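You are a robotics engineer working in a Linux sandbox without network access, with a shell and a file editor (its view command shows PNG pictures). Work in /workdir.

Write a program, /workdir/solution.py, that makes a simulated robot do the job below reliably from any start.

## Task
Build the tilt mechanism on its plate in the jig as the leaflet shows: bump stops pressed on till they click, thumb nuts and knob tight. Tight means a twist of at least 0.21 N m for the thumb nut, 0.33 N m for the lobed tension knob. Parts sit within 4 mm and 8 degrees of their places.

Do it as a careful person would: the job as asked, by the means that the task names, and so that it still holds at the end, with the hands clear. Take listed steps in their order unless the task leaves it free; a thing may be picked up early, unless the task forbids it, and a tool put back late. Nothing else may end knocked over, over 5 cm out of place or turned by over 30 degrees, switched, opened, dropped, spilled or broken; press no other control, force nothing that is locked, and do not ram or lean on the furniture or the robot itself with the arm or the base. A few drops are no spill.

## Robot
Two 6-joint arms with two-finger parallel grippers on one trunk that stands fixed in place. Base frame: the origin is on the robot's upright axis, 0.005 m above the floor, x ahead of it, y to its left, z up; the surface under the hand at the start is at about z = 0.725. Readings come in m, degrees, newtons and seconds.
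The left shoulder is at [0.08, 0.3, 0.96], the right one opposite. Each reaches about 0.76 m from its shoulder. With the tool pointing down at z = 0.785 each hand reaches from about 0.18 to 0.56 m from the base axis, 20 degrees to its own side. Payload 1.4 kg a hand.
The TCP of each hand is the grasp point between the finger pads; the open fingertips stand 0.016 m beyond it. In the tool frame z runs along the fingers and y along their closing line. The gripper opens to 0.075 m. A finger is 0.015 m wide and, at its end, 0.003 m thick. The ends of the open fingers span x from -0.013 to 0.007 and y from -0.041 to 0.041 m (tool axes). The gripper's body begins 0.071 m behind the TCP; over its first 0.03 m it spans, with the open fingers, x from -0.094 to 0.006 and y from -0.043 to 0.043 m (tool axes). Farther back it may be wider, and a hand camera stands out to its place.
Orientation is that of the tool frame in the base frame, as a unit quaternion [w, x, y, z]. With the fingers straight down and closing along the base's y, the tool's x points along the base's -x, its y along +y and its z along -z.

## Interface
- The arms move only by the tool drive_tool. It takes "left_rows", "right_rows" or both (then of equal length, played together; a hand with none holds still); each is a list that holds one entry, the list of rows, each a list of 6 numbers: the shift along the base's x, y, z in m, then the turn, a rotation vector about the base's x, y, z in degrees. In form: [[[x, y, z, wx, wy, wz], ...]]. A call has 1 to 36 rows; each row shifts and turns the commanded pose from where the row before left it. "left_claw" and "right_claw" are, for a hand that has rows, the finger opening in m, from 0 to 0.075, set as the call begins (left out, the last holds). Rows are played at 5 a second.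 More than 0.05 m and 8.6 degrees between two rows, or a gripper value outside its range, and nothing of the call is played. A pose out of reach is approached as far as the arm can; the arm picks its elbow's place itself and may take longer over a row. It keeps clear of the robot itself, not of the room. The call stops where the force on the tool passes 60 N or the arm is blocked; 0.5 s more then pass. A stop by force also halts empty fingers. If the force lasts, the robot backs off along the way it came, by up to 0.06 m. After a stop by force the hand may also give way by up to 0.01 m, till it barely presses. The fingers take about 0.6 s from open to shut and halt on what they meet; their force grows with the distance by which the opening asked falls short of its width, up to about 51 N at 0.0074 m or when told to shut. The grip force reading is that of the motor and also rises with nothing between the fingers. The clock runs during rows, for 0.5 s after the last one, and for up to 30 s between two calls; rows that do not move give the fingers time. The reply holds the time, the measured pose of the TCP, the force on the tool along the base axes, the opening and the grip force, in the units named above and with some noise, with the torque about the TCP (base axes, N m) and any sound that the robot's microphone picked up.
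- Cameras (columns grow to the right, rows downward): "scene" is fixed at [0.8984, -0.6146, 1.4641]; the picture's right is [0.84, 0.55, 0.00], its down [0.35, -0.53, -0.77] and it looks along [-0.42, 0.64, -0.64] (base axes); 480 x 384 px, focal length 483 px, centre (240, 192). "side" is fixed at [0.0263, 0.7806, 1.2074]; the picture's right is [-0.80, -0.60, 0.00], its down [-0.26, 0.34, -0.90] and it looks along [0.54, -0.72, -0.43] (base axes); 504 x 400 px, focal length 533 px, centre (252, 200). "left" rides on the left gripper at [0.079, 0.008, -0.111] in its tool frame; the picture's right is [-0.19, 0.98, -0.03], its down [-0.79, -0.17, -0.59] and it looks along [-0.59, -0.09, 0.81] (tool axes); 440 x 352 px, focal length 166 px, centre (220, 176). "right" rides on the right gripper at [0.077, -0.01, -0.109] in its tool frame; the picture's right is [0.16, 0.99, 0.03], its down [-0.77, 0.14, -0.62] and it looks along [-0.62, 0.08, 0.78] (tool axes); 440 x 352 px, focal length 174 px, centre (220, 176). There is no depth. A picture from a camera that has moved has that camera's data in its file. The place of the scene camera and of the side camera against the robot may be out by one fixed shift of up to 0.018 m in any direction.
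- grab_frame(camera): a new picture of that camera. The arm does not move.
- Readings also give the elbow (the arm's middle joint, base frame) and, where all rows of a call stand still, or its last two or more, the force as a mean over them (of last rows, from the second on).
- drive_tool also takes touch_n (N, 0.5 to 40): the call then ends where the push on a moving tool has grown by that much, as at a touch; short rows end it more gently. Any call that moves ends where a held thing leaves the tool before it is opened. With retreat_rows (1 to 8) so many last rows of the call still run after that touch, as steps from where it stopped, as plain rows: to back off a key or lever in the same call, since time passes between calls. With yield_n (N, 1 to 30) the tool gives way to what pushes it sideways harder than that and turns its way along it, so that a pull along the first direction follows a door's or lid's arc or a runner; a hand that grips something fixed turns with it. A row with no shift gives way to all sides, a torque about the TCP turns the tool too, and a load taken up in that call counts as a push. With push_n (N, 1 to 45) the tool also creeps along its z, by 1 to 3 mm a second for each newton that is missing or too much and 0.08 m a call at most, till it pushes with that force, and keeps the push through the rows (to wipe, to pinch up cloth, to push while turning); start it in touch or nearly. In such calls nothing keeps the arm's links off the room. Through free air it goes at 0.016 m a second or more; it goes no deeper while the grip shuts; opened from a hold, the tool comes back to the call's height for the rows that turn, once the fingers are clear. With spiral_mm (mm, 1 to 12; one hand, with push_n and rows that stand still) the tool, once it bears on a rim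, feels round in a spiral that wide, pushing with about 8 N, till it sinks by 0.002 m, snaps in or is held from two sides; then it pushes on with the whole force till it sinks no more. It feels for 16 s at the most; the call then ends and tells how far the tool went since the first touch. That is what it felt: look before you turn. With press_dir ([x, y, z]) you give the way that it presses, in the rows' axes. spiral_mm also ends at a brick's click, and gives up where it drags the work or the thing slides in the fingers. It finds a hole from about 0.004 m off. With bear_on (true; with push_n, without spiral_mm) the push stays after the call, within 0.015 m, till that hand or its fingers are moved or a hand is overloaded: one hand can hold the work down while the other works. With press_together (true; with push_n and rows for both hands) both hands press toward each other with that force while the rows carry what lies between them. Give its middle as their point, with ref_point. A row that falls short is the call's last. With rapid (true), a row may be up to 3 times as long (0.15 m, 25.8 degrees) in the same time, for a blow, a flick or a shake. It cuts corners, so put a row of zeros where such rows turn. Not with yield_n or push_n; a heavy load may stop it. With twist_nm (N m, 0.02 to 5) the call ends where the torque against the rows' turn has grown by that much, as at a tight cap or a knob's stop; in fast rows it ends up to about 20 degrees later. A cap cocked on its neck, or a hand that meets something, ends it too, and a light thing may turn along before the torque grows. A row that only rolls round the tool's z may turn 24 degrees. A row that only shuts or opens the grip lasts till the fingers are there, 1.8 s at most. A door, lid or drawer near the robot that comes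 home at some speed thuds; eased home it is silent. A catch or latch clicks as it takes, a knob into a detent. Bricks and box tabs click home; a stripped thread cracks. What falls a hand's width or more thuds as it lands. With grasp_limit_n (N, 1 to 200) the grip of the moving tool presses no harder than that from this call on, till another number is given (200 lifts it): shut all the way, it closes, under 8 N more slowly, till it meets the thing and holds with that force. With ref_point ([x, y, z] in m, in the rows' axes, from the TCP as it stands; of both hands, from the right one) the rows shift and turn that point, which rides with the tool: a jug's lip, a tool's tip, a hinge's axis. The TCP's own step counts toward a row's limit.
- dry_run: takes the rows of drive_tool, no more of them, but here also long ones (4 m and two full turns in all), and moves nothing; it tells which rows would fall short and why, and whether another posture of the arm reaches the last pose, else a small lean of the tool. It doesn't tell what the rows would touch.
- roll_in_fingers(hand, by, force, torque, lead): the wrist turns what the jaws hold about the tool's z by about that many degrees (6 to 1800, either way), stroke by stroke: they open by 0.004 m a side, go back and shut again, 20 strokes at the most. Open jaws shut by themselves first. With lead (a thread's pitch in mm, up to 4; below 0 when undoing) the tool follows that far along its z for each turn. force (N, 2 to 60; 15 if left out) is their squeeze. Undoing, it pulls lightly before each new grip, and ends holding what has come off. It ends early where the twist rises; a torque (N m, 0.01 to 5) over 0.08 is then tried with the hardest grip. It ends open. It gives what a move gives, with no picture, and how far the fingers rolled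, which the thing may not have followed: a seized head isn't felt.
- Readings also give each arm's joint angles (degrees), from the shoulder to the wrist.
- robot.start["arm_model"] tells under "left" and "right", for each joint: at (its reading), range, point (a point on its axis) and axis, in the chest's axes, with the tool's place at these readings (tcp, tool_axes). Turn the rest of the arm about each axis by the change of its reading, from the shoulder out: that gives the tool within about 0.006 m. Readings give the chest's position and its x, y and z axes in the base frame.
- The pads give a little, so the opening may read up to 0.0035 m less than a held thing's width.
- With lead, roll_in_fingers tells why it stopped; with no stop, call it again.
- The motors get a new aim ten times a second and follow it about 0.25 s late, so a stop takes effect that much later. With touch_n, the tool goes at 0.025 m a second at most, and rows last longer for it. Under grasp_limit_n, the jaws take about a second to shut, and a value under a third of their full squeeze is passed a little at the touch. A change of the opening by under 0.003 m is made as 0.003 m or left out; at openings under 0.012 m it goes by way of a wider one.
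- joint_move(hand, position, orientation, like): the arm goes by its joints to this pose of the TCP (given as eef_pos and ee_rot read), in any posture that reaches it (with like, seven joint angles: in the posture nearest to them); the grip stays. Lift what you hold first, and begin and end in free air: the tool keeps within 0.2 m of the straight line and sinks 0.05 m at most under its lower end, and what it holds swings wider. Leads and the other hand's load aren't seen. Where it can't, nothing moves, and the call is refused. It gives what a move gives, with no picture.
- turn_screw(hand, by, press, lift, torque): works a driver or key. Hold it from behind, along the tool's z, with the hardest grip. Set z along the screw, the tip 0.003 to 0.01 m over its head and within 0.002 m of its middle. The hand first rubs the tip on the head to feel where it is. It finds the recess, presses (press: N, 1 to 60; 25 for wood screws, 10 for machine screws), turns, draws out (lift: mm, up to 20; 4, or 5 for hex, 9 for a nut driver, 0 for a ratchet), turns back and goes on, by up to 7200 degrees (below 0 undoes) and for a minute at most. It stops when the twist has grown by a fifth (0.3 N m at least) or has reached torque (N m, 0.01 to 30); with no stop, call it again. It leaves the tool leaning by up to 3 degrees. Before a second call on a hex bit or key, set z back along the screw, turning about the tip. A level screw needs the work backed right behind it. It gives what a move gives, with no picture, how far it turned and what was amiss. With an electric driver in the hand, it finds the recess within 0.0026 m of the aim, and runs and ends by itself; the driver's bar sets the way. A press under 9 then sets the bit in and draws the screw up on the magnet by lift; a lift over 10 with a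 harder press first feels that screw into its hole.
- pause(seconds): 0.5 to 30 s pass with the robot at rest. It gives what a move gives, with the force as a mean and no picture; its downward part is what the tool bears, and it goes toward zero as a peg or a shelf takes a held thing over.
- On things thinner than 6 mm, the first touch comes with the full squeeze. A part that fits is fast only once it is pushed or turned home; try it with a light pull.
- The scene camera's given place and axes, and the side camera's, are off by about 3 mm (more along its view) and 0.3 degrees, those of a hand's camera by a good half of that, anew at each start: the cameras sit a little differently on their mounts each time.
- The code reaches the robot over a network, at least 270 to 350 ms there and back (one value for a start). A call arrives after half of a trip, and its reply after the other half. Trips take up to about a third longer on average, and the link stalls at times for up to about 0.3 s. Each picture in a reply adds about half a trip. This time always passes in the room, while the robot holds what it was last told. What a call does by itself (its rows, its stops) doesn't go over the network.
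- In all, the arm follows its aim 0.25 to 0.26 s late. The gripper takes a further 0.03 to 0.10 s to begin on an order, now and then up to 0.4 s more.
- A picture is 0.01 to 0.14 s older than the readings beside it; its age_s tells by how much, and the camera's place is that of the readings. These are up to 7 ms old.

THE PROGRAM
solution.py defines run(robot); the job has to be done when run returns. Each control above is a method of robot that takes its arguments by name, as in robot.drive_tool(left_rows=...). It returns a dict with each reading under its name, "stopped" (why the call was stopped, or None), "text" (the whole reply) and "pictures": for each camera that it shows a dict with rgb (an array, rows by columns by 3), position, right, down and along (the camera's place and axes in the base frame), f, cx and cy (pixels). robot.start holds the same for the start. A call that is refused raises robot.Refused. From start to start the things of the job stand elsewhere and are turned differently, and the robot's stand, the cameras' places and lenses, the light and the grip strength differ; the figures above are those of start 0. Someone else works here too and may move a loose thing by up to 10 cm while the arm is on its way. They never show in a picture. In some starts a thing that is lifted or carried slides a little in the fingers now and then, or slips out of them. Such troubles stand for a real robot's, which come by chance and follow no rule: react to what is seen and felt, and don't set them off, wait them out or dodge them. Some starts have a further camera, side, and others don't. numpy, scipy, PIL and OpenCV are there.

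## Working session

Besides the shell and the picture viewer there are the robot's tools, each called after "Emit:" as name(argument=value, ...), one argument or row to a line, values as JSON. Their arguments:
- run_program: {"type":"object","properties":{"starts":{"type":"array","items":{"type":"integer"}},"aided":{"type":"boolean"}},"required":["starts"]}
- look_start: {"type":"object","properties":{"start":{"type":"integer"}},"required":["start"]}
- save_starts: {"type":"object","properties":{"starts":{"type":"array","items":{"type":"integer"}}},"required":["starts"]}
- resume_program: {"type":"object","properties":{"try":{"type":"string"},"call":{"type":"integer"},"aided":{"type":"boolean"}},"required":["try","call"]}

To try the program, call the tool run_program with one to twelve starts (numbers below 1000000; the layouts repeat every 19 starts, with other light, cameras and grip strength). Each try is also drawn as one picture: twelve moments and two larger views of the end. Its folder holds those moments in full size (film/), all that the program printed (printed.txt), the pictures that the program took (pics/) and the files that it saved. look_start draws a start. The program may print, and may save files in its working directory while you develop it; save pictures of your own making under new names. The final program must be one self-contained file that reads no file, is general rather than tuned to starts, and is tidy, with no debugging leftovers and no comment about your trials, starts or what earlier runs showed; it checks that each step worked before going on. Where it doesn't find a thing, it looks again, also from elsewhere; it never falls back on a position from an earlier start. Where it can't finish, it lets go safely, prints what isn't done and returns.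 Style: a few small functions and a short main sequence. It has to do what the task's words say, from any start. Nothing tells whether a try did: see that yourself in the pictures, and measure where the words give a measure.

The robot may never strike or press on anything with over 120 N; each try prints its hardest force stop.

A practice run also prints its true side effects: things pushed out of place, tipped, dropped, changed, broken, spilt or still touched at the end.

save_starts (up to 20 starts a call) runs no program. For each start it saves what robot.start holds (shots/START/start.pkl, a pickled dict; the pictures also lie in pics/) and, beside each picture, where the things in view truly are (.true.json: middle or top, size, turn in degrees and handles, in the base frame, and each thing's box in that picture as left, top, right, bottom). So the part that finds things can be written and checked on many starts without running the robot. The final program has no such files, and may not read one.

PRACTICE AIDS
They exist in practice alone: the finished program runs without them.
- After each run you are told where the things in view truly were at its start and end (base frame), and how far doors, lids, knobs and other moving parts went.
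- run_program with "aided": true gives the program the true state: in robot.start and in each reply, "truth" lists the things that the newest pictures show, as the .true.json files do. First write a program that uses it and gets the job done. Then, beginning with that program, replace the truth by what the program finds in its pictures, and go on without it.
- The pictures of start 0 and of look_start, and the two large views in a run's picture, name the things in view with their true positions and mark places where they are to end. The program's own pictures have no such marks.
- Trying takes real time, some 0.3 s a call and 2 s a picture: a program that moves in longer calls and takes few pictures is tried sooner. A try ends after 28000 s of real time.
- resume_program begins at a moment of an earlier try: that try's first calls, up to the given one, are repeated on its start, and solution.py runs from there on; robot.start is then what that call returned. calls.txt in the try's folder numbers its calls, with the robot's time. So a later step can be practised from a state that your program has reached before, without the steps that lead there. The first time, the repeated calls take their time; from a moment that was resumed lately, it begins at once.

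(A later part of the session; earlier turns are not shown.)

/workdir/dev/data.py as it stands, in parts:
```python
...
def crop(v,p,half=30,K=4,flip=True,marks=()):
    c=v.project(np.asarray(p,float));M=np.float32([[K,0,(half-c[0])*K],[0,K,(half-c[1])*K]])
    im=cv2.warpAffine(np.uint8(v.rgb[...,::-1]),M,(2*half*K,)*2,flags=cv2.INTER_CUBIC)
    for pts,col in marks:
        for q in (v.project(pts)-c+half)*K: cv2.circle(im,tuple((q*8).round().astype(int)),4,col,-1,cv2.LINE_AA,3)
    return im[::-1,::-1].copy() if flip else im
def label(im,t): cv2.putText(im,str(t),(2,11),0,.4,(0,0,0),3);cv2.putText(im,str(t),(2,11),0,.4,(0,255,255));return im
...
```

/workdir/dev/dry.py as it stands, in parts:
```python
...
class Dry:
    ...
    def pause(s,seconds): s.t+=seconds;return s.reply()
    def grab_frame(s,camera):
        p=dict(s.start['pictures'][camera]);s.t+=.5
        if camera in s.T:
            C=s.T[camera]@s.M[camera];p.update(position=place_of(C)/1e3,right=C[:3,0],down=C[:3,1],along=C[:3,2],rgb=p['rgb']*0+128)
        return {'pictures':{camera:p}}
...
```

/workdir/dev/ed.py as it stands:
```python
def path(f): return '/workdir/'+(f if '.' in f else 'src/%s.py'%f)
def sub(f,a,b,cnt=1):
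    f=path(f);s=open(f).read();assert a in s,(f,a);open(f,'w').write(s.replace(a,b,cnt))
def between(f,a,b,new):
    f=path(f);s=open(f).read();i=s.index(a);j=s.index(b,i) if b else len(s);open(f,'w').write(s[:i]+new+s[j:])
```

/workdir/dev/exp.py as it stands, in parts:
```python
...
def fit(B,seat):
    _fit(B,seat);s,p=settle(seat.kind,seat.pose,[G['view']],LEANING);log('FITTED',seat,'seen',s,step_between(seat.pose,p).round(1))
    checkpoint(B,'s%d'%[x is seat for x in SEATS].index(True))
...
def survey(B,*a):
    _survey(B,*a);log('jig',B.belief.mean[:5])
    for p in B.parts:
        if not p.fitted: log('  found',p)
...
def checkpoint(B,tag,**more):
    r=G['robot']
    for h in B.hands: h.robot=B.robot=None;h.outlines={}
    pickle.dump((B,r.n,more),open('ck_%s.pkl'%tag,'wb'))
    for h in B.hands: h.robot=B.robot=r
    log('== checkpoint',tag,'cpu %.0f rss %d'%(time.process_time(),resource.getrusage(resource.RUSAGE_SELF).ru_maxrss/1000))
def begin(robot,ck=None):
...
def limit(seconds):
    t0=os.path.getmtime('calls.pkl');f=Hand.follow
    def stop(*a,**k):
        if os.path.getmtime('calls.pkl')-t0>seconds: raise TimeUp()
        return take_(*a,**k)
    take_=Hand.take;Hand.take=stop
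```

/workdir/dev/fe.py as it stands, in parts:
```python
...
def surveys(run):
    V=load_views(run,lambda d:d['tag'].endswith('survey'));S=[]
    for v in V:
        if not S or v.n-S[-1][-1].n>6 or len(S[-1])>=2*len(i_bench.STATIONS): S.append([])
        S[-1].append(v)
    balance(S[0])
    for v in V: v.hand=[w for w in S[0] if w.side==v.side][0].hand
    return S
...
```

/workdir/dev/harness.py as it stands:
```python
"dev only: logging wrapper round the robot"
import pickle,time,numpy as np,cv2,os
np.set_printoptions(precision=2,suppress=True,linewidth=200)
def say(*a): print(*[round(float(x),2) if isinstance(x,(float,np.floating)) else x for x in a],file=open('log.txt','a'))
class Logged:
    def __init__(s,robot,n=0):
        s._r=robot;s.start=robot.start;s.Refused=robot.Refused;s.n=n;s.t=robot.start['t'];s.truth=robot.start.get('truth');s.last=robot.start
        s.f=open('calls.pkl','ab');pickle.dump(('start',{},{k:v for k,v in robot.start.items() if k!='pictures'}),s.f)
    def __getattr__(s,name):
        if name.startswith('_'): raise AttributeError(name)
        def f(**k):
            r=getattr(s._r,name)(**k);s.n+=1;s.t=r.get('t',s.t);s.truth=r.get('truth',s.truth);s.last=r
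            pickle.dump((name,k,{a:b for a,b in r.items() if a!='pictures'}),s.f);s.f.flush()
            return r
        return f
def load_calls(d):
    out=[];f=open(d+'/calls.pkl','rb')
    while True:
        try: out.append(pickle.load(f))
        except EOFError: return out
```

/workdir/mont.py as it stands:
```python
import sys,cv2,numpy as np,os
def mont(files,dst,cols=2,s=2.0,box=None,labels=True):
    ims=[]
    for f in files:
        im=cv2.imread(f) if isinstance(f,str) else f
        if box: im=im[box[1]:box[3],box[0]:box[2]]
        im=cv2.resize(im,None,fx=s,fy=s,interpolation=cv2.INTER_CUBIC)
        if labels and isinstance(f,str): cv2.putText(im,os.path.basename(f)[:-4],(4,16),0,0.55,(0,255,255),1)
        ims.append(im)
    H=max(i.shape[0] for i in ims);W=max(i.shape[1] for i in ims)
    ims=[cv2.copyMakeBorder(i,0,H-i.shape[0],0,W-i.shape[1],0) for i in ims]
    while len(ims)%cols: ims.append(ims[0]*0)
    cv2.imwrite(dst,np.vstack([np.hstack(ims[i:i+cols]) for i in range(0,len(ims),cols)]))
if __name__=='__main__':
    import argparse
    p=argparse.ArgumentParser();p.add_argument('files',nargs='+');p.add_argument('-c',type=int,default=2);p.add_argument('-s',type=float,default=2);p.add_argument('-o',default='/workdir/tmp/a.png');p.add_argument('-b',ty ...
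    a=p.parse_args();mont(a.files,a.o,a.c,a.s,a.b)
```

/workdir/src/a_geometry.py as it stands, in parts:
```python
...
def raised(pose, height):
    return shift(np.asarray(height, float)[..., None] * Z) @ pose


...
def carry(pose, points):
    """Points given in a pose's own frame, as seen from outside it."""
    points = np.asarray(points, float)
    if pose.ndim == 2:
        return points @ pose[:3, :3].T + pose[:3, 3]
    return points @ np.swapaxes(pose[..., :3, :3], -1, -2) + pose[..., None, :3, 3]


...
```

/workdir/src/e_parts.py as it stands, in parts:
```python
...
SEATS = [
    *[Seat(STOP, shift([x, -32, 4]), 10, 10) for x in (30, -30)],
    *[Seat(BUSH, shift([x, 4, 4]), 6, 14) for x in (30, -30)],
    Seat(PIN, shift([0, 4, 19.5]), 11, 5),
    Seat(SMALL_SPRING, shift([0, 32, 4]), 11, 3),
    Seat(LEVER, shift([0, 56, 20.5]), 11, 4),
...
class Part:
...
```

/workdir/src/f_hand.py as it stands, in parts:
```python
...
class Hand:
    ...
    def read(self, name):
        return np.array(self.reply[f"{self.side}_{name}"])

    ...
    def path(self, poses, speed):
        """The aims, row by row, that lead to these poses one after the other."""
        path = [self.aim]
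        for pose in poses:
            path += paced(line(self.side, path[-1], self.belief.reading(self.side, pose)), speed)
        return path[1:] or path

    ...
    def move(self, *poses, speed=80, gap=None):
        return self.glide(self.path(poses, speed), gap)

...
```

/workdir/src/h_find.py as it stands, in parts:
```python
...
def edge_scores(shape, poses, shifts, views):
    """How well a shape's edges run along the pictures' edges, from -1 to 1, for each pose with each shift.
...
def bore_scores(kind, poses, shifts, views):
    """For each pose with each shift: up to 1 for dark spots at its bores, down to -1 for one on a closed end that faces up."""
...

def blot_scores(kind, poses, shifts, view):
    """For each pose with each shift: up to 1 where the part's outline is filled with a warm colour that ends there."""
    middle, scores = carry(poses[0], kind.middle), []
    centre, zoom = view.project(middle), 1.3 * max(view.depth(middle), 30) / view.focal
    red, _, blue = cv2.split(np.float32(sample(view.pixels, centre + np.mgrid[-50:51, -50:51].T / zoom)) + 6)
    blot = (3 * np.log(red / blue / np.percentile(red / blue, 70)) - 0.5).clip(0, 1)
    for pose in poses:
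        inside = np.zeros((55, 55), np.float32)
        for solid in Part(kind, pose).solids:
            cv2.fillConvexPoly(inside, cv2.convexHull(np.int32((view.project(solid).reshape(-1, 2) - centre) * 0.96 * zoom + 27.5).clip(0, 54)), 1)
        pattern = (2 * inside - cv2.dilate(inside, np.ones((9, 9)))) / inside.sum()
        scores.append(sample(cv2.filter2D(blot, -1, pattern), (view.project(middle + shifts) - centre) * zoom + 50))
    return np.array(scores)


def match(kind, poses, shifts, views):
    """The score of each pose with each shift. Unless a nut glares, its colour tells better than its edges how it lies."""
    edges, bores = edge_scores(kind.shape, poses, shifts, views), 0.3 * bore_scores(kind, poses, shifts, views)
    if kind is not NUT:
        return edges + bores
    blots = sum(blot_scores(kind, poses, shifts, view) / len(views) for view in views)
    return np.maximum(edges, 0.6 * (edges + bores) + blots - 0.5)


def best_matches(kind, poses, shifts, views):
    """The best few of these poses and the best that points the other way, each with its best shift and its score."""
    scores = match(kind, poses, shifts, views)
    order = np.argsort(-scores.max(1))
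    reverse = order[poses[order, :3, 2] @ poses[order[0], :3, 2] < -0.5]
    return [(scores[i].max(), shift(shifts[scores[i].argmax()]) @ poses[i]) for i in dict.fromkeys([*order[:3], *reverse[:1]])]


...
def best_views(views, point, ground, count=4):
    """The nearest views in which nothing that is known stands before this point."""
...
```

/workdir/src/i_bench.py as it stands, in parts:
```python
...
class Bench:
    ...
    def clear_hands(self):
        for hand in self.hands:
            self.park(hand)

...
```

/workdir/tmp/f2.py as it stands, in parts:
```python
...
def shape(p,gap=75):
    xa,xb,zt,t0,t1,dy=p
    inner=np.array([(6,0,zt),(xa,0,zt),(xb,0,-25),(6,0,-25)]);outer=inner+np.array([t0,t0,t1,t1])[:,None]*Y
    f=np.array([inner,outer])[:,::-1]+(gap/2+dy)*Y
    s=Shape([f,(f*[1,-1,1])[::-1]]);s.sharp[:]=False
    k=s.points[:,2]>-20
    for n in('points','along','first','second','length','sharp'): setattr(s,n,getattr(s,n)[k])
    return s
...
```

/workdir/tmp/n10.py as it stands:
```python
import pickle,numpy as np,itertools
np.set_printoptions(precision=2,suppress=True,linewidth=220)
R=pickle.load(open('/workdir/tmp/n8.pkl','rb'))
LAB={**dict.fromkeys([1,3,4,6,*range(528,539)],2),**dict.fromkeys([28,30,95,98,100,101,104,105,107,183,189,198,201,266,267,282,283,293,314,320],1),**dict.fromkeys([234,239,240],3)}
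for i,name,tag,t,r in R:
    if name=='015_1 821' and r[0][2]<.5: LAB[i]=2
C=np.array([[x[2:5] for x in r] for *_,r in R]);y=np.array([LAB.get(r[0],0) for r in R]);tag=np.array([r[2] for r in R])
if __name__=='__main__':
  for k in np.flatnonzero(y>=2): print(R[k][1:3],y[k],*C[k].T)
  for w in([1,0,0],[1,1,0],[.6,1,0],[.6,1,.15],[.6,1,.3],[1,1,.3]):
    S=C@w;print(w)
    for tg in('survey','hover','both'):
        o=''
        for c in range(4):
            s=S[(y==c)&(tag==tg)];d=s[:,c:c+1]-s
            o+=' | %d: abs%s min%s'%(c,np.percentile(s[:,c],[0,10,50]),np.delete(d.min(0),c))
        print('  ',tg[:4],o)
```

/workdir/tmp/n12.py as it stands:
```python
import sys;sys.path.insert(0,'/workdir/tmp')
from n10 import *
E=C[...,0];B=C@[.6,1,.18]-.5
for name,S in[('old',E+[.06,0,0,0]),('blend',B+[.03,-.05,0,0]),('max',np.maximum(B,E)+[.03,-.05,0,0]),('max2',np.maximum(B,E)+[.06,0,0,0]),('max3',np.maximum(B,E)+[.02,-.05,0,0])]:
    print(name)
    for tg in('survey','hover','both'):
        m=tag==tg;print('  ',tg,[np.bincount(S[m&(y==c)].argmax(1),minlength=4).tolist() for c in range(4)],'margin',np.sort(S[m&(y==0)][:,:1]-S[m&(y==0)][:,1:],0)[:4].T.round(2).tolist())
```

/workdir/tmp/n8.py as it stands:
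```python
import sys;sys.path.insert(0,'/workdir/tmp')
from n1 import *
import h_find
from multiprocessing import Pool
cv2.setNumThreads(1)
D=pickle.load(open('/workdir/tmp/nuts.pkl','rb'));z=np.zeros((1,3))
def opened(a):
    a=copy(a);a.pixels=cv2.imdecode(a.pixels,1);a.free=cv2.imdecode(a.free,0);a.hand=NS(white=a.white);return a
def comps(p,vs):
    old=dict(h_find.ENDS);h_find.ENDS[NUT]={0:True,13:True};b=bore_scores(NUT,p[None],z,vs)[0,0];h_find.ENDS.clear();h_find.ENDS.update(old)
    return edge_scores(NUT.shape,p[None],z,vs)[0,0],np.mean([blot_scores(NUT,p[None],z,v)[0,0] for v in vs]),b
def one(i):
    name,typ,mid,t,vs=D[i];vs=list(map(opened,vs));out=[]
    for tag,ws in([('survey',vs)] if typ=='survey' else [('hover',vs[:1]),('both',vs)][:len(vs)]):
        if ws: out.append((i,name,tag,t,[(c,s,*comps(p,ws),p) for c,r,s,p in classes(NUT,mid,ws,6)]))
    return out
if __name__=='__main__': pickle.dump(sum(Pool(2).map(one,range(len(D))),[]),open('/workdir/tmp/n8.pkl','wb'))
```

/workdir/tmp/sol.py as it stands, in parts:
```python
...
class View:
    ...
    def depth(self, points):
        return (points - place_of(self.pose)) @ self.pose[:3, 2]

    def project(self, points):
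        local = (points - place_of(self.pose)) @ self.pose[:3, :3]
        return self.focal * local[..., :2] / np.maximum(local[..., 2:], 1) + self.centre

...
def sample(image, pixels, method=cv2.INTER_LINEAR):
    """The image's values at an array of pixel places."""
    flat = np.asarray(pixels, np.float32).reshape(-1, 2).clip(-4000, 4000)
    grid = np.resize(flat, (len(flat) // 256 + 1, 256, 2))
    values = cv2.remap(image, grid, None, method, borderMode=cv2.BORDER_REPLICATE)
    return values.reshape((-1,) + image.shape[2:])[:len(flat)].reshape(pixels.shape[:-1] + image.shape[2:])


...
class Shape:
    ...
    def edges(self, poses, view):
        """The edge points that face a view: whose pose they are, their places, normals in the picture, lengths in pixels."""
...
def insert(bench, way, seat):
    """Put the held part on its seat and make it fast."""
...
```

```bash
cd /workdir && sed -n 48,75p src/f_hand.py; sed -n '/class Logged/,/^def /p' dev/harness.py; cat > dev/main_029.py <<'E'
import sys;sys.path.insert(0,'/workdir/dev')
from exp import *
def run(robot):
    pics={c:robot.grab_frame(camera=c)['pictures'][c] for c in('scene','left','right')}
    robot.start.update(robot.pause(seconds=0.5));robot.start['pictures']=pics
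    B=begin(robot);limit(3000)
    for seat in SEATS[:15]:
        p=Part(seat.kind,seat.pose);p.fitted=True;B.parts.append(p)
    try:
        for h in B.hands: h.move(raised(h.pose,40))
        B.survey();checkpoint(B,'survey')
        for seat in SEATS[15:16]: fit(B,seat)
        B.clear_hands()
    except BaseException: say(traceback.format_exc())
E
cp dev/main_029.py solution.py
```

```text
class Hand:
    """One arm with its gripper and camera; it takes and gives poses in the jig's frame.

    The aim is the reading that is wanted, the order what the motors are told so that the soft joints get there.
    """

    def __init__(self, robot, belief, side):
        self.robot, self.belief, self.side = robot, belief, side
        self.reading = None
        self.take(robot.start)
        self.aim = self.order = self.reading
        self.droop, self.droop_doubt, self.heard = np.zeros(6), 1, ""
        self.mount = inv(self.reading) @ camera_pose(robot.start["pictures"][side])
        self.part, self.hold, self.white, self.parked, self.outlines = None, None, None, False, {}

    def take(self, reply):
        before, self.reply = self.reading, reply
        w, x, y, z = self.read("ee_rot")
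        self.reading = shift(1000 * self.read("eef_pos"))
        self.reading[:3, :3] = Rotation.from_quat([x, y, z, w]).as_matrix()
        if before is not None:
            self.belief.moved(self.side, joint_angles(self.side, self.reading) - joint_angles(self.side, before))

    def read(self, name):
        return np.array(self.reply[f"{self.side}_{name}"])

    @property
    def pose(self):
class Logged:
    def __init__(s,robot,n=0):
        s._r=robot;s.start=robot.start;s.Refused=robot.Refused;s.n=n;s.t=robot.start['t'];s.truth=robot.start.get('truth');s.last=robot.start
        s.f=open('calls.pkl','ab');pickle.dump(('start',{},{k:v for k,v in robot.start.items() if k!='pictures'}),s.f)
    def __getattr__(s,name):
        if name.startswith('_'): raise AttributeError(name)
        def f(**k):
            r=getattr(s._r,name)(**k);s.n+=1;s.t=r.get('t',s.t);s.truth=r.get('truth',s.truth);s.last=r
            pickle.dump((name,k,{a:b for a,b in r.items() if a!='pictures'}),s.f);s.f.flush()
            return r
        return f
def load_calls(d):
```

Emit:
resume_program(
  try="028_start115",
  call=895,
)

```text
start 115: the program ran to its end; ended at 2509 s after 181 calls; force stops 0; side effects: none; picture: runs/030_start115/film.png
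truly, at the start (base frame, m): saddle bush middle [0.549, 0.166, 0.752], turned 137.0 degrees; saddle bush middle [0.423, 0.182, 0.752], turned -71.0 degrees; pivot pin middle [0.481, 0.292, 0.759], turned 94.0 degrees; height lever rod middle [0.541, 0.35, 0.759], turned -86.0 degrees; spacer sleeve middle [0.492, 0.203, 0.756], turned -3.0 degrees; spacer sleeve middle [0.5, 0.159, 0.756], turned -175.0 degrees; spacer sleeve middle [0.692, 0.024, 0.756], turned -56.0 degrees; spacer sleeve middle [0.704, -0.084, 0.756], turned -104.0 degrees; mechanism cover middle [0.552, -0.248, 0.767], turned 92.0 degrees; tension spring middle [0.649, 0.051, 0.76], turned -95.0 degrees; thrust disc middle [0.635, -0.196, 0.751], turned -86.0 degrees; bump stop middle [0.647, 0.311, 0.749], turned -69.0 degrees; bump stop middle [0.54, 0.266, 0.749], turned -106.0 degrees; thumb nut middle [0.438, -0.177, 0.748], turned 10.0 degrees; thumb nut middle [0.46, -0.147, 0.748], turned 126.0 degrees; thumb nut middle [0.425, -0.318, 0.74], turned 95.0 degrees
truly, at the end (base frame, m): saddle bush middle [0.431, 0.006, 0.756], turned 90.0 degrees; saddle bush middle [0.375, 0.006, 0.756], turned -90.0 degrees; pivot pin middle [0.402, 0.006, 0.759], turned 90.0 degrees; height lever rod middle [0.449, 0.044, 0.761], turned -90.0 degrees; spacer sleeve middle [0.43, 0.085, 0.759], turned 19.0 degrees; spacer sleeve middle [0.377, 0.085, 0.759], turned -19.0 degrees; spacer sleeve middle [0.43, -0.073, 0.759], turned -135.0 degrees; spacer sleeve middle [0.377, -0.073, 0.759], turned -116.0 degrees; mechanism cover middle [0.403, 0.006, 0.787], turned -90.0 degrees; tension spring middle [0.314, 0.165, 0.76], turned -27.0 degrees; thrust disc middle [0.489, -0.218, 0.751], turned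 -90.0 degrees; bump stop middle [0.375, -0.027, 0.755], turned -16.0 degrees; bump stop middle [0.431, -0.028, 0.755], turned -83.0 degrees; thumb nut middle [0.378, 0.085, 0.783], turned -149.0 degrees; thumb nut middle [0.43, 0.085, 0.783], turned -43.0 degrees; thumb nut middle [0.445, -0.524, 0.74], turned -64.0 degrees
```

```bash
cd /workdir && cp old/solution_028.py solution.py; ls runs/030_start115; cat dev/sm dev/lg; f=$(ls runs/030_start115/*.txt); echo $f; grep -v " [lr] [a-z_]*[0-9/.]* [0-9]*r \| look " runs/030_start115/log.txt | cut -c1-200 | head -90
```

```text
calls.pkl
calls.txt
ck_s15.pkl
ck_survey.pkl
film
film.png
log.txt
pics
printed.txt
solution.py
views.pkl
#!/usr/bin/env python3
"summary of runs: sm 013 [starts]"
import sys,glob,re
for d in sorted(glob.glob(f'/workdir/runs/{sys.argv[1]}_*'),key=lambda d:int(re.findall(r'start(\d+)',d)[0])):
    if sys.argv[2:] and re.findall(r'start(\d+)',d)[0] not in sys.argv[2:]: continue
    o=[];last=None;L=open(d+'/log.txt').read().strip().split('\n')
    for l in L:
        w=l.split()
        if 'checkpoint' in l and w[0].isdigit(): o.append(f'{w[4]}@{w[0]}');cpu=' '.join(w[5:])
        elif 'FAILED' in l and (w[0],w[5:])!=last: o.append(f'[{w[0]} '+' '.join(w[6:])+']');last=w[0],w[5:]
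        elif '> survey' in l: o.append('S')
        elif '> set_aside' in l: o.append('a')
        elif 'Way(none)' in l and o[-1:]!=['NONE']: o.append('NONE')
        elif 'left the tool' in l: o.append(f'SLIP@{w[0]}')
        elif 'thud' in l or 'crack' in l: o.append(f'{w[-1].upper()}@{w[0]}')
    print(d.split('/')[-1],' '.join(o),'|',cpu,'|',L[-1][:100],'\n')
#!/bin/bash
# lg run from to : compact log
awk -v a=$2 -v b=$3 '$1>=a && $1<=b' /workdir/runs/$1/log.txt | grep -v -E "> feel_hold|in_lane|checkp${4:+|$4}" | sed -E 's/ +/ /g; s/\[ /[/g; s/-0\. /0 /g; s/([0-9])\. /\1 /g; s/\.\]/]/g; s/ \]/]/g' | cut -c1-${W:-190}
runs/030_start115/calls.txt runs/030_start115/log.txt runs/030_start115/printed.txt
   2  2096 > survey 
  56  2181 jig [401.95   0.79 744.17   0.4    0.94]
  56  2181   found knob[ 154.3 -306.8   17.3] t1 h13 s0.87
  56  2181   found disc[  91.1 -234.6   10.3] t1 h1 s1.66
  56  2181   found spring[-95.6 174.9  19.5] t0 h3 s0.80
  56  2181   found nut[ -91.  -335.7    7.2] t0 h1 s0.99
  56  2181 == checkpoint survey cpu 13 rss 193
  56  2181 > fit  Seat(thumb nut [-28. -80.  38.])
  56  2181  > move_part  nut[ -91.  -335.7    7.2] t0 h1 s0.99 Seat(thumb nut [-28. -80.  38.])
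  56  2181   < plan (Way(right c2.1 w22 at[ -91. -336.   20.] lean-0 hd-96 ->[-28. -80.  38.] t0) True)
  56  2181   > take  Way(right c2.1 w22 at[ -91. -336.   20.] lean-0 hd-96 ->[-28. -80.  38.] t0) nut[ -91.  -335.7    7.2] t0 h1 s0.99
  58  2195     < locate (0.98 [ -91.1 -335.7    0.6] t0.6)
  65  2207    hold moved [ 0.5  0.   0.1  0.   1.4 -0. ]
  66  2210   > insert  Way(right c2.1 w22 at[ -91. -336.   20.] lean-0 hd-96 ->[-28. -80.  38.] t0) Seat(thumb nut [-28. -80.  38.])
  66  2210    > start_thread  right Seat(thumb nut [-28. -80.  38.]) 
  68  2216     hold moved [ 0.   0.1  2.2 -0.  -0.6 -0. ]
  76  2235    > tighten  right Seat(thumb nut [-28. -80.  38.]) 
 167  2494     > feels_tight right  0.21
 171  2498     < feels_tight True
 171  2498    > let_go right 22
 176  2505  < move_part True
 176  2505 FITTED Seat(thumb nut [-28. -80.  38.]) seen 0.94 [ 0.3 -0.  -1.1  1.5 -0.9  3.6]
 176  2505 == checkpoint s15 cpu 16 rss 217
```

```bash
cd /workdir && python3 tmp/n1.py | cut -c1-200; python3 - <<'E'
import re
L=open('/workdir/runs/028_start115/calls.txt').read().split('\n')
print(len(L))
E
ls runs/030_start115/film; ls runs/028_start115/pics | tr '\n' ' ' | cut -c1-600; head -3 runs/030_start115/calls.txt
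```

```text
[ -92.03 -242.7    10.  ]
[898] 0.0 0.67 0.67 [ -92.85 -244.57    6.44] 1 -68
[898] 43.0 0.69 0.68 [ -93.42 -244.72    9.14] 42 10
[898] 90.0 0.85 0.93 [ -90.77 -243.91   10.68] 90 -157
[898] 180.0 0.68 0.71 [ -90.88 -243.45    6.46] 179 125
[901] 0.0 0.54 0.57 [ -92.75 -244.21    6.67] 2 -157
[901] 43.0 0.66 0.64 [ -92.93 -243.25    8.99] 44 -71
[901] 90.0 0.89 0.94 [ -90.82 -244.1    10.61] 90 -158
[901] 180.0 0.58 0.66 [ -88.14 -242.5     6.44] 179 -149
[1037] 0.0 0.65 0.65 [ -92.85 -244.6     6.4 ] 1 -39
[1037] 43.0 0.66 0.73 [ -93.49 -244.96    9.09] 42 18
[1037] 90.0 0.87 0.91 [ -91.07 -243.77   10.75] 90 -156
[1037] 180.0 0.70 0.68 [ -91.03 -243.63    6.38] 179 -172
[1363] 0.0 0.34 0.34 [ -90.7  -239.84    6.38] 0 -20
[1363] 43.0 0.38 0.37 [ -89.28 -244.98    9.06] 44 104
[1363] 90.0 0.31 0.36 [ -90.78 -243.61   10.89] 89 -157
[1363] 180.0 0.35 0.39 [ -93.66 -245.53    6.43] 179 114
[1360] 0.0 0.34 0.32 [ -89.87 -236.39    6.51] 0 -91
[1360] 43.0 0.47 0.45 [ -90.21 -235.44    9.1 ] 43 107
[1360] 90.0 0.42 0.42 [ -94.93 -237.64   10.77] 90 -119
[1360] 180.0 0.36 0.38 [ -93.7  -244.69    6.53] 179 29
[360, 357, 332, 355] [(np.float64(0.0), np.float64(0.55), np.float64(0.5), -166), (np.float64(43.0), np.float64(0.52), np.float64(0.52), 90), (np.float64(90.0), np.float64(0.62), np.float64(0.65), -15
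[1041, 1039, 1068, 1066] [(np.float64(0.0), np.float64(0.47), np.float64(0.45), 144), (np.float64(43.0), np.float64(0.53), np.float64(0.52), 70), (np.float64(90.0), np.float64(0.58), np.float64(0.59),
[1217, 1215, 1193, 1213] [(np.float64(0.0), np.float64(0.46), np.float64(0.47), 98), (np.float64(43.0), np.float64(0.47), np.float64(0.47), 104), (np.float64(90.0), np.float64(0.33), np.float64(0.29),
[1300, 1276, 1298, 1296] [(np.float64(0.0), np.float64(0.49), np.float64(0.47), 79), (np.float64(43.0), np.float64(0.52), np.float64(0.51), 80), (np.float64(90.0), np.float64(0.36), np.float64(0.34), 
1450
00_0s.png
01_51s.png
02_131s.png
03_212s.png
04_384s.png
05_598s.png
06_948s.png
07_1170s.png
08_1439s.png
09_1769s.png
10_2088s.png
11_2509s.png
000_left.json 000_left.png 000_right.json 000_right.png 000_scene.json 000_scene.png 000_side.json 000_side.png 003_left.json 003_left.png 006_left.json 006_left.png 009_left.json 009_left.png 011_left.json 011_left.png 013_left.json 013_left.png 016_left.json 016_left.png 018_left.json 018_left.png 021_left.json 021_left.png 023_left.json 023_left.png 026_left.json 026_left.png 028_left.json 028_left.png 031_left.json 031_left.png 033_left.json 033_left.png 037_right.json 037_right.png 040_right.json 040_right.png 042_right.json 042_right.png 045_right.json 045_right.png 047_right.json 047_ri
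1 2.0 s drive_tool
2 4.8 s drive_tool
3 5.2 s grab_frame
```

View /workdir/tmp/a.png

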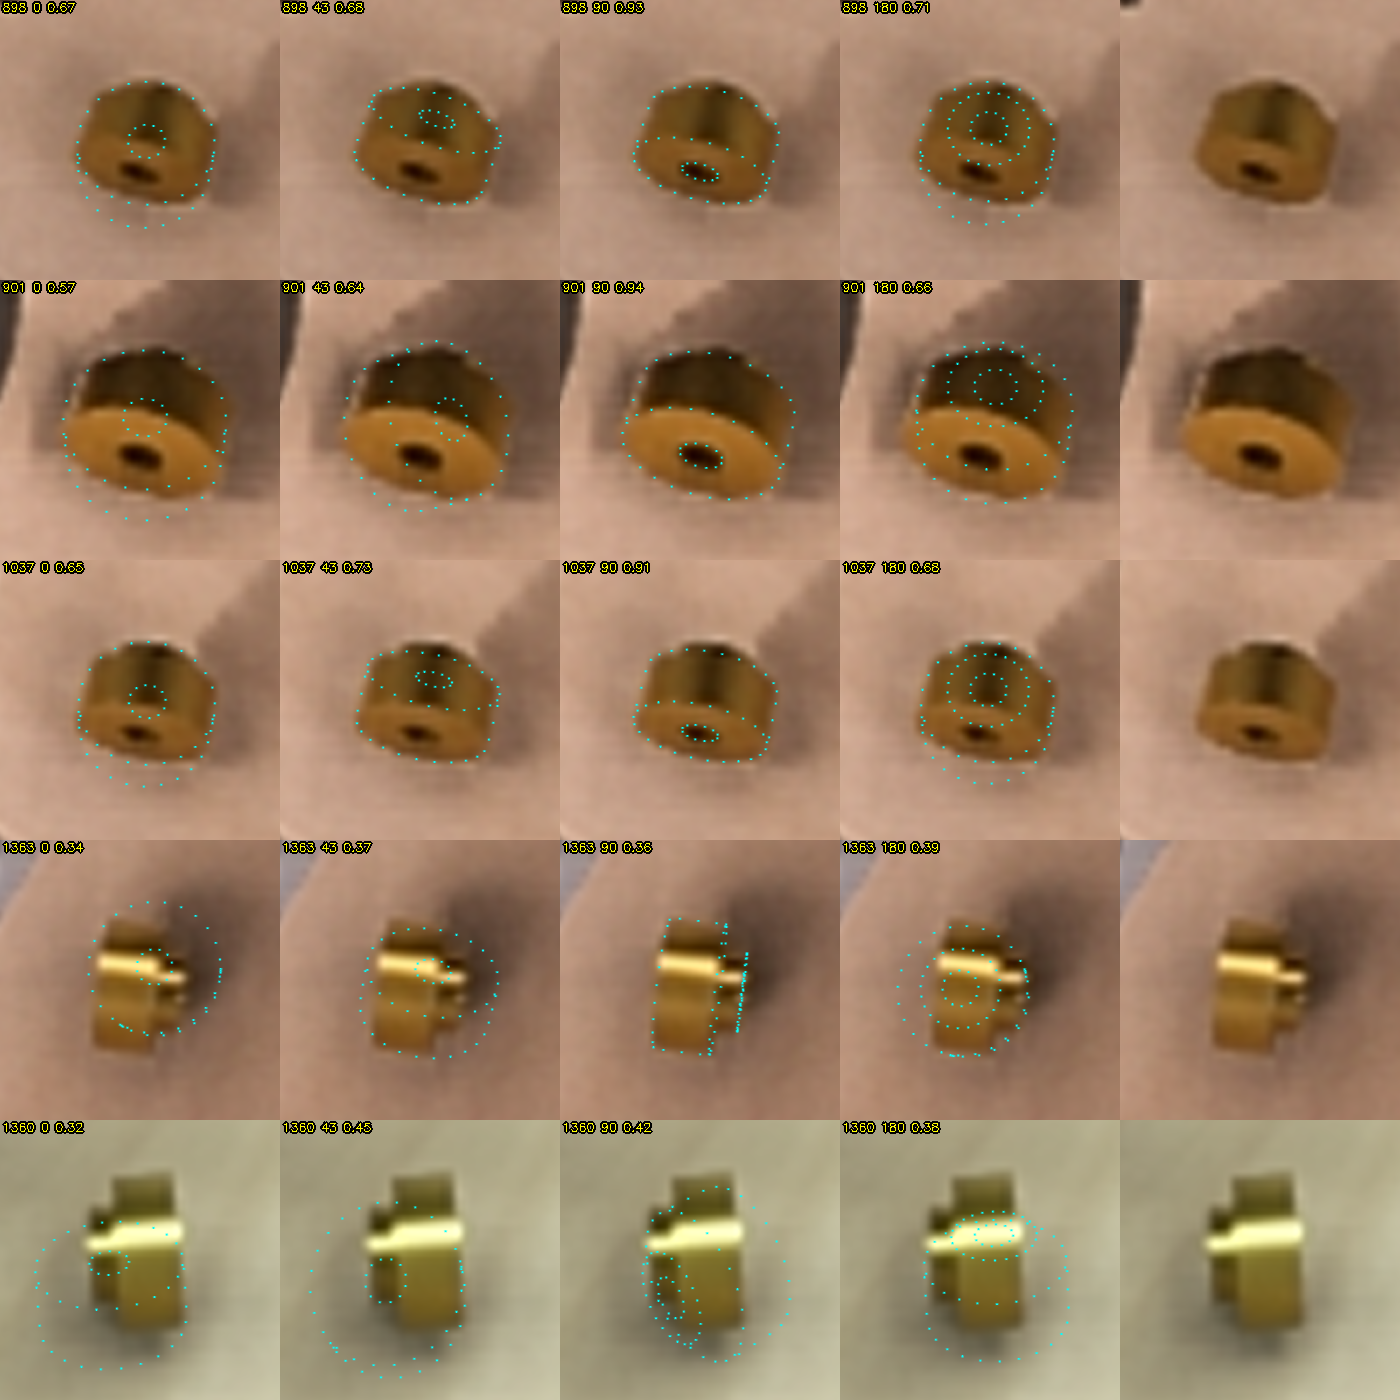

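```bash
cd /workdir && cat > tmp/n13.py <<'E'
import sys;sys.path.insert(0,'/workdir/dev')
from fe import *
V=surveys('runs/030_start115')[0];ims=[]
for m,h,k in(([-92,-243,10],33,4),([0,0,40],66,2),([45,-558,0],33,4)):
    for v in best_views(V,np.array(m,float)+(30*Z if m[0]==0 else 0),BARE): ims.append(label(crop(v,m,h,k),v.n))
mont(ims,'/workdir/tmp/a.png',4,1)
E
python3 tmp/n13.py; python3 - <<'E'
import sys;sys.path.insert(0,'/workdir')
import cv2,glob
from mont import mont
F=sorted(glob.glob('/workdir/runs/030_start115/film/*'))
mont([cv2.imread(F[i]) for i in(0,3,4,5,6,10)],'/workdir/tmp/b.png',3,1)
E
```

```text
(no output)
```

View /workdir/tmp/a.png

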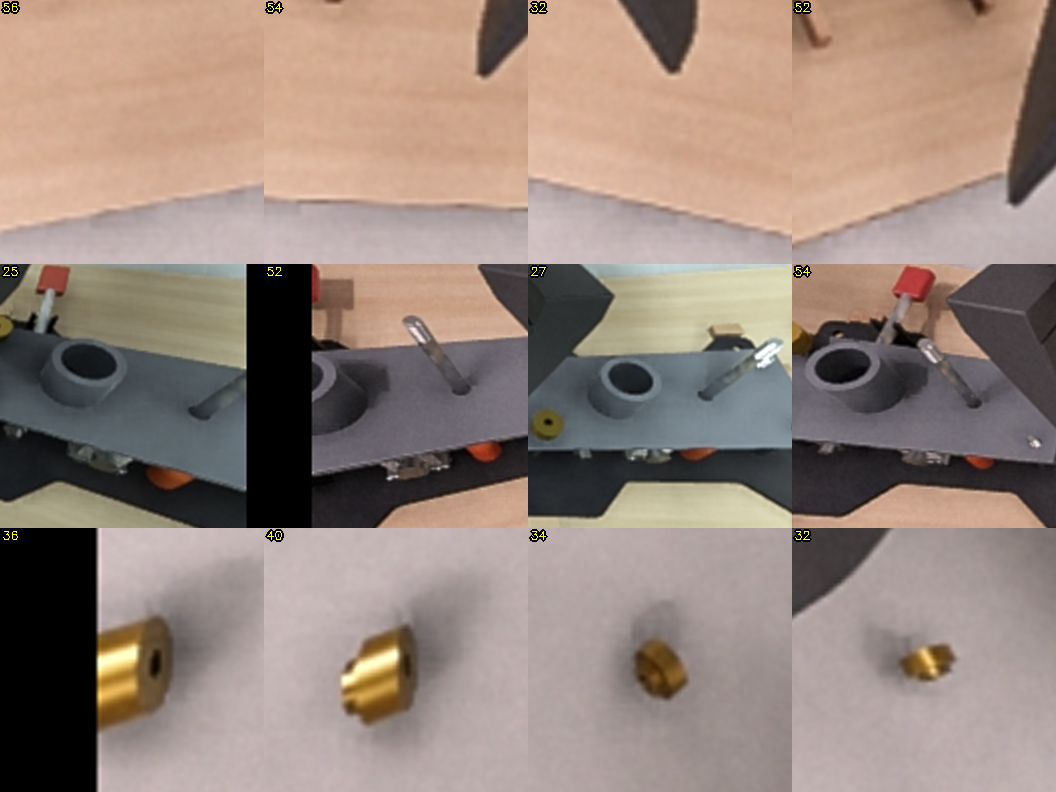

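View /workdir/tmp/b.png

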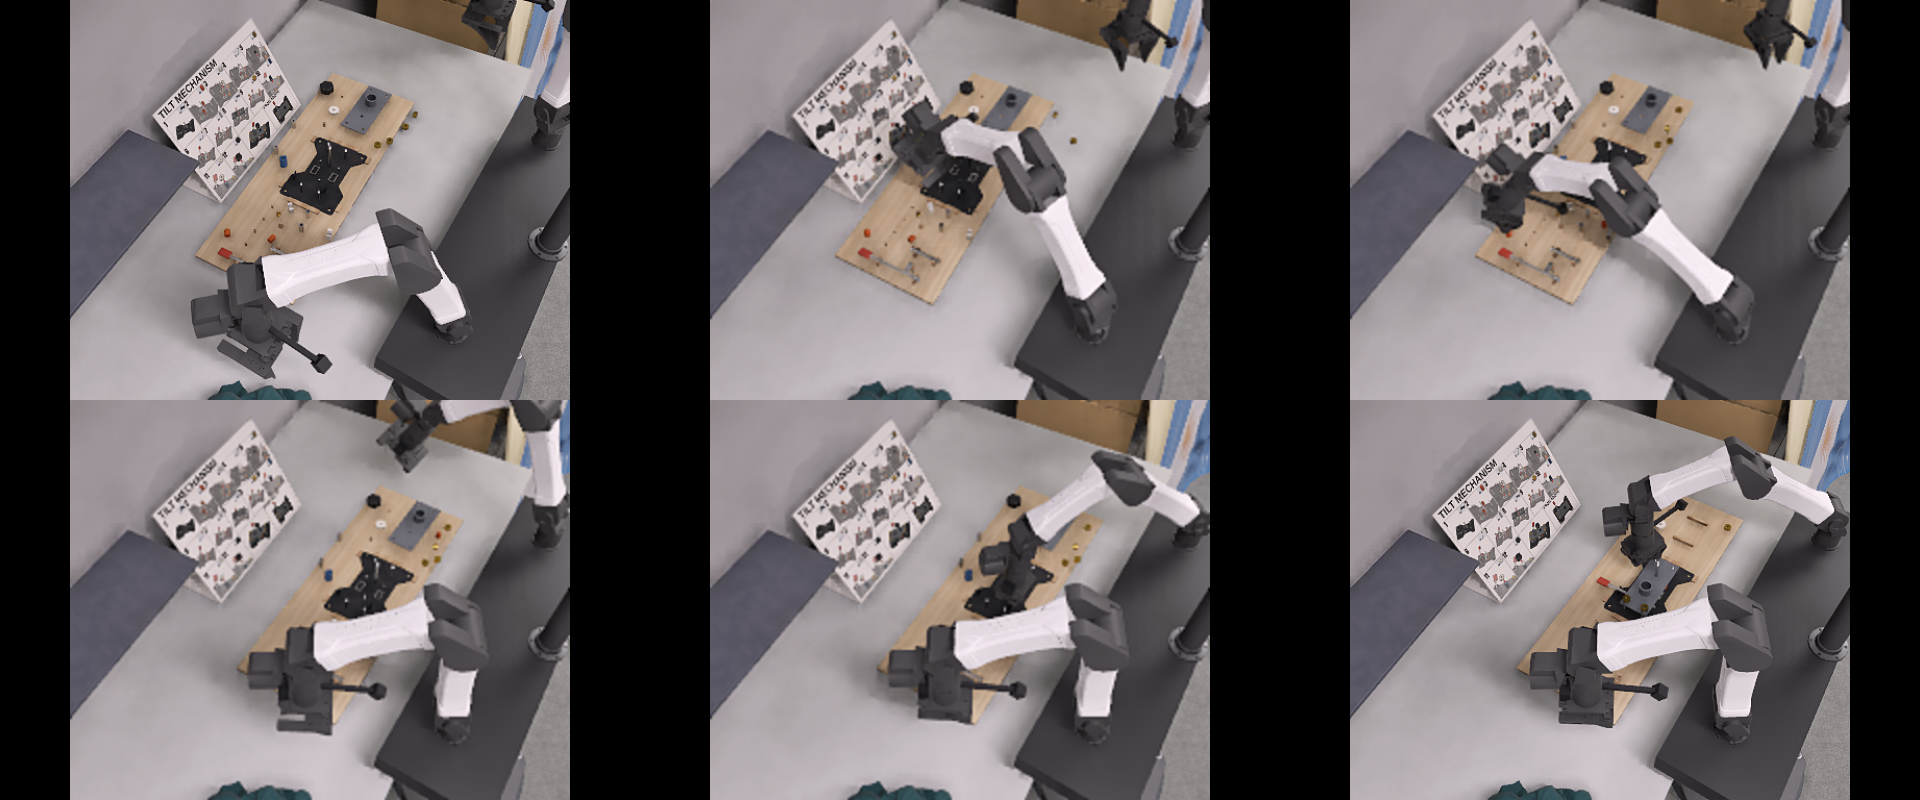

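```bash
cd /workdir && python3 - <<'E'
import sys;sys.path.insert(0,'dev')
from ed import *
between('h_find','def match(kind','def best_matches','''def match(kind, poses, shifts, views):
    """The score of each pose with each shift; the edges of a nut alone don't tell how it lies."""
    scores = edge_scores(kind.shape, poses, shifts, views) + 0.3 * bore_scores(kind, poses, shifts, views)
    if kind is NUT:
        return 0.6 * scores + sum(blot_scores(kind, poses, shifts, view) / len(views) for view in views) - 0.4
    return scores


''')
between('h_find','def blot_scores(','    for pose in poses:\n        inside','''def blot_scores(kind, poses, shifts, view):
    """For each pose with each shift: up to 1 where the part's outline is filled with a warm colour or a glare that ends there."""
    middle, scores = carry(poses[0], kind.middle), []
    centre, zoom = view.project(middle), 1.3 * max(view.depth(middle), 30) / view.focal
    patch = np.log(np.float32(sample(view.pixels, centre + np.mgrid[-50:51, -50:51].T / zoom)) + 6)
    warmth, glare = ((cue - np.percentile(cue, 70) - 0.5).clip(0) for cue in (3 * (patch[..., 0] - patch[..., 2]), 5 * patch.mean(-1)))
    blot = np.minimum(warmth + glare, 1)
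''')
E
cp tmp/n8.pkl tmp/n8_warm.pkl; python3 tmp/n1.py | cut -c1-100 | head -20; time timeout 550 python3 tmp/n8.py; python3 tmp/n12.py | sed -n 5,8p; python3 tmp/n10.py | grep -A3 "0.6, 1, 0.15" | cut -c1-250
```

```text
[ -92.03 -242.7    10.  ]
[898] 0.0 0.77 0.77 [ -92.85 -244.57    6.44] 1 -68
[898] 43.0 0.79 0.78 [ -93.42 -244.72    9.14] 42 10
[898] 90.0 0.95 1.03 [ -90.77 -243.91   10.68] 90 -157
[898] 180.0 0.78 0.81 [ -90.88 -243.45    6.46] 179 125
[901] 0.0 0.64 0.67 [ -92.75 -244.21    6.67] 2 -157
[901] 43.0 0.76 0.74 [ -92.93 -243.25    8.99] 44 -71
[901] 90.0 0.99 1.04 [ -90.82 -244.1    10.61] 90 -158
[901] 180.0 0.68 0.76 [ -88.14 -242.5     6.44] 179 -149
[1037] 0.0 0.75 0.75 [ -92.85 -244.6     6.4 ] 1 -39
[1037] 43.0 0.76 0.83 [ -93.49 -244.96    9.09] 42 18
[1037] 90.0 0.97 1.01 [ -91.07 -243.77   10.75] 90 -156
[1037] 180.0 0.80 0.78 [ -91.03 -243.63    6.38] 179 -172
[1363] 0.0 0.42 0.44 [ -91.47 -244.1     6.42] 1 -46
[1363] 43.0 0.43 0.42 [ -89.75 -244.93    9.16] 43 91
[1363] 90.0 0.45 0.50 [ -90.78 -243.61   10.89] 89 -157
[1363] 180.0 0.43 0.46 [ -91.38 -243.94    6.49] 180 83
[1360] 0.0 0.33 0.32 [ -91.68 -251.21    6.54] 1 -70
[1360] 43.0 0.32 0.33 [ -92.77 -243.27    9.23] 42 -154
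[1360] 90.0 0.50 0.54 [ -91.35 -243.14   10.8 ] 89 -159
blend
   survey [[234, 0, 0, 0], [0, 12, 0, 0], [0, 0, 8, 1], [1, 0, 0, 0]] margin [[0.11, 0.13, 0.13, 0.14], [0.24, 0.26, 0.28, 0.29], [0.03, 0.03, 0.05, 0.05]]
   hover [[267, 0, 0, 0], [0, 8, 0, 0], [0, 0, 6, 0], [1, 0, 0, 1]] margin [[0.04, 0.04, 0.05, 0.06], [0.0, 0.09, 0.15, 0.16], [0.02, 0.03, 0.03, 0.03]]
   both [[267, 0, 0, 0], [0, 8, 0, 0], [0, 0, 3, 0], [0, 0, 0, 2]] margin [[0.02, 0.05, 0.05, 0.06], [0.05, 0.11, 0.13, 0.14], [0.04, 0.07, 0.07, 0.07]]
[0.6, 1, 0.15]
   surv  | 0: abs[0.94 1.2  1.4 ] min[0.03 0.2  0.  ] | 1: abs[1.29 1.35 1.37] min[0.13 0.3  0.26] | 2: abs[0.71 0.83 1.04] min[-0.03 -0.04 -0.16] | 3: abs[1.27 1.27 1.27] min[-0.02  0.22  0.34]
   hove  | 0: abs[0.93 1.34 1.45] min[-0.04 -0.01 -0.01] | 1: abs[0.98 1.15 1.4 ] min[0.13 0.14 0.17] | 2: abs[0.91 0.93 1.34] min[0.07 0.08 0.06] | 3: abs[1.43 1.43 1.45] min[0.02 0.16 0.29]
   both  | 0: abs[0.86 1.3  1.47] min[-0.06  0.04  0.01] | 1: abs[1.11 1.15 1.47] min[0.17 0.16 0.22] | 2: abs[1.4  1.41 1.46] min[0.28 0.27 0.24] | 3: abs[1.49 1.49 1.5 ] min[0.04 0.2  0.3 ]
real	2m0.494s
user	3m53.623s
sys	0m2.035s
```

```bash
cd /workdir && cat > tmp/n14.py <<'E'
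import sys;sys.path.insert(0,'/workdir/tmp')
from n8 import *
import n10
S=n10.C@[.6,1,.18];ims=[]
def blot_im(v,m):
    centre, zoom = v.project(m), 1.3 * max(v.depth(m), 30) / v.focal
    raw=sample(v.pixels, centre + np.mgrid[-50:51, -50:51].T / zoom);patch = np.log(np.float32(raw) + 6)
    w,g = ((cue - np.percentile(cue, 70) - 0.5).clip(0,1) for cue in (3 * (patch[..., 0] - patch[..., 2]), 5 * patch.mean(-1)))
    return [cv2.resize(np.uint8(x)[::-1,::-1],(200,200)) for x in(raw[...,::-1],np.dstack([0*w,g,w])*255)]
h=n10.tag=='hover'
bad=[k for k in np.argsort(S[:,0]-S[:,2]) if h[k] and n10.y[k]==0][:4]+[k for k in np.argsort(S[:,0]) if h[k] and n10.y[k]==0][:2]+[k for k in np.argsort(S[:,2]) if h[k] and n10.y[k]==2][:4]
for k in bad:
    i,name,_,_,r=n10.R[k];v=opened(D[i][4][0]);c=n10.y[k];p=r[c][-1];m=carry(p,NUT.middle)
    ims+=[label(crop(v,m,20,5,marks=[(NUT.shape.edges(p[None],v)[1],(255,255,0))]),'%s %s'%(name,S[k].round(2)))]+blot_im(v,m);print(name,n10.C[k].T.round(2).tolist())
mont(ims,'/workdir/tmp/a.png',6,1)
E
python3 tmp/n14.py
```

```text
019_20 624 [[0.61, 0.61, 0.44, 0.55], [0.76, 0.76, 0.81, 0.8], [0.0, 0.0, 0.46, 0.0]]
027_49 700 [[0.65, 0.61, 0.42, 0.61], [0.81, 0.81, 0.84, 0.84], [0.14, 0.0, 0.45, 0.12]]
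019_24 767 [[0.68, 0.61, 0.47, 0.52], [0.86, 0.78, 0.85, 0.9], [0.41, 0.44, 0.48, 0.41]]
027_72 604 [[0.71, 0.69, 0.41, 0.58], [0.72, 0.71, 0.79, 0.76], [0.27, 0.25, 0.17, 0.17]]
015_5 650 [[0.63, 0.45, 0.39, 0.42], [0.41, 0.4, 0.44, 0.43], [0.93, 0.94, 0.0, 0.93]]
019_20 624 [[0.61, 0.61, 0.44, 0.55], [0.76, 0.76, 0.81, 0.8], [0.0, 0.0, 0.46, 0.0]]
115 1363 [[0.32, 0.37, 0.17, 0.33], [0.64, 0.61, 0.81, 0.65], [0.0, 0.0, 0.0, 0.0]]
115 1360 [[0.25, 0.23, 0.35, 0.19], [0.42, 0.57, 0.75, 0.52], [0.79, 0.0, 0.0, 0.81]]
115 171 [[0.55, 0.47, 0.61, 0.53], [0.75, 0.79, 0.83, 0.77], [0.53, 0.44, 0.8, 0.38]]
115 1037 [[0.46, 0.5, 0.61, 0.45], [0.78, 0.85, 0.91, 0.8], [0.55, 0.44, 0.69, 0.56]]
```

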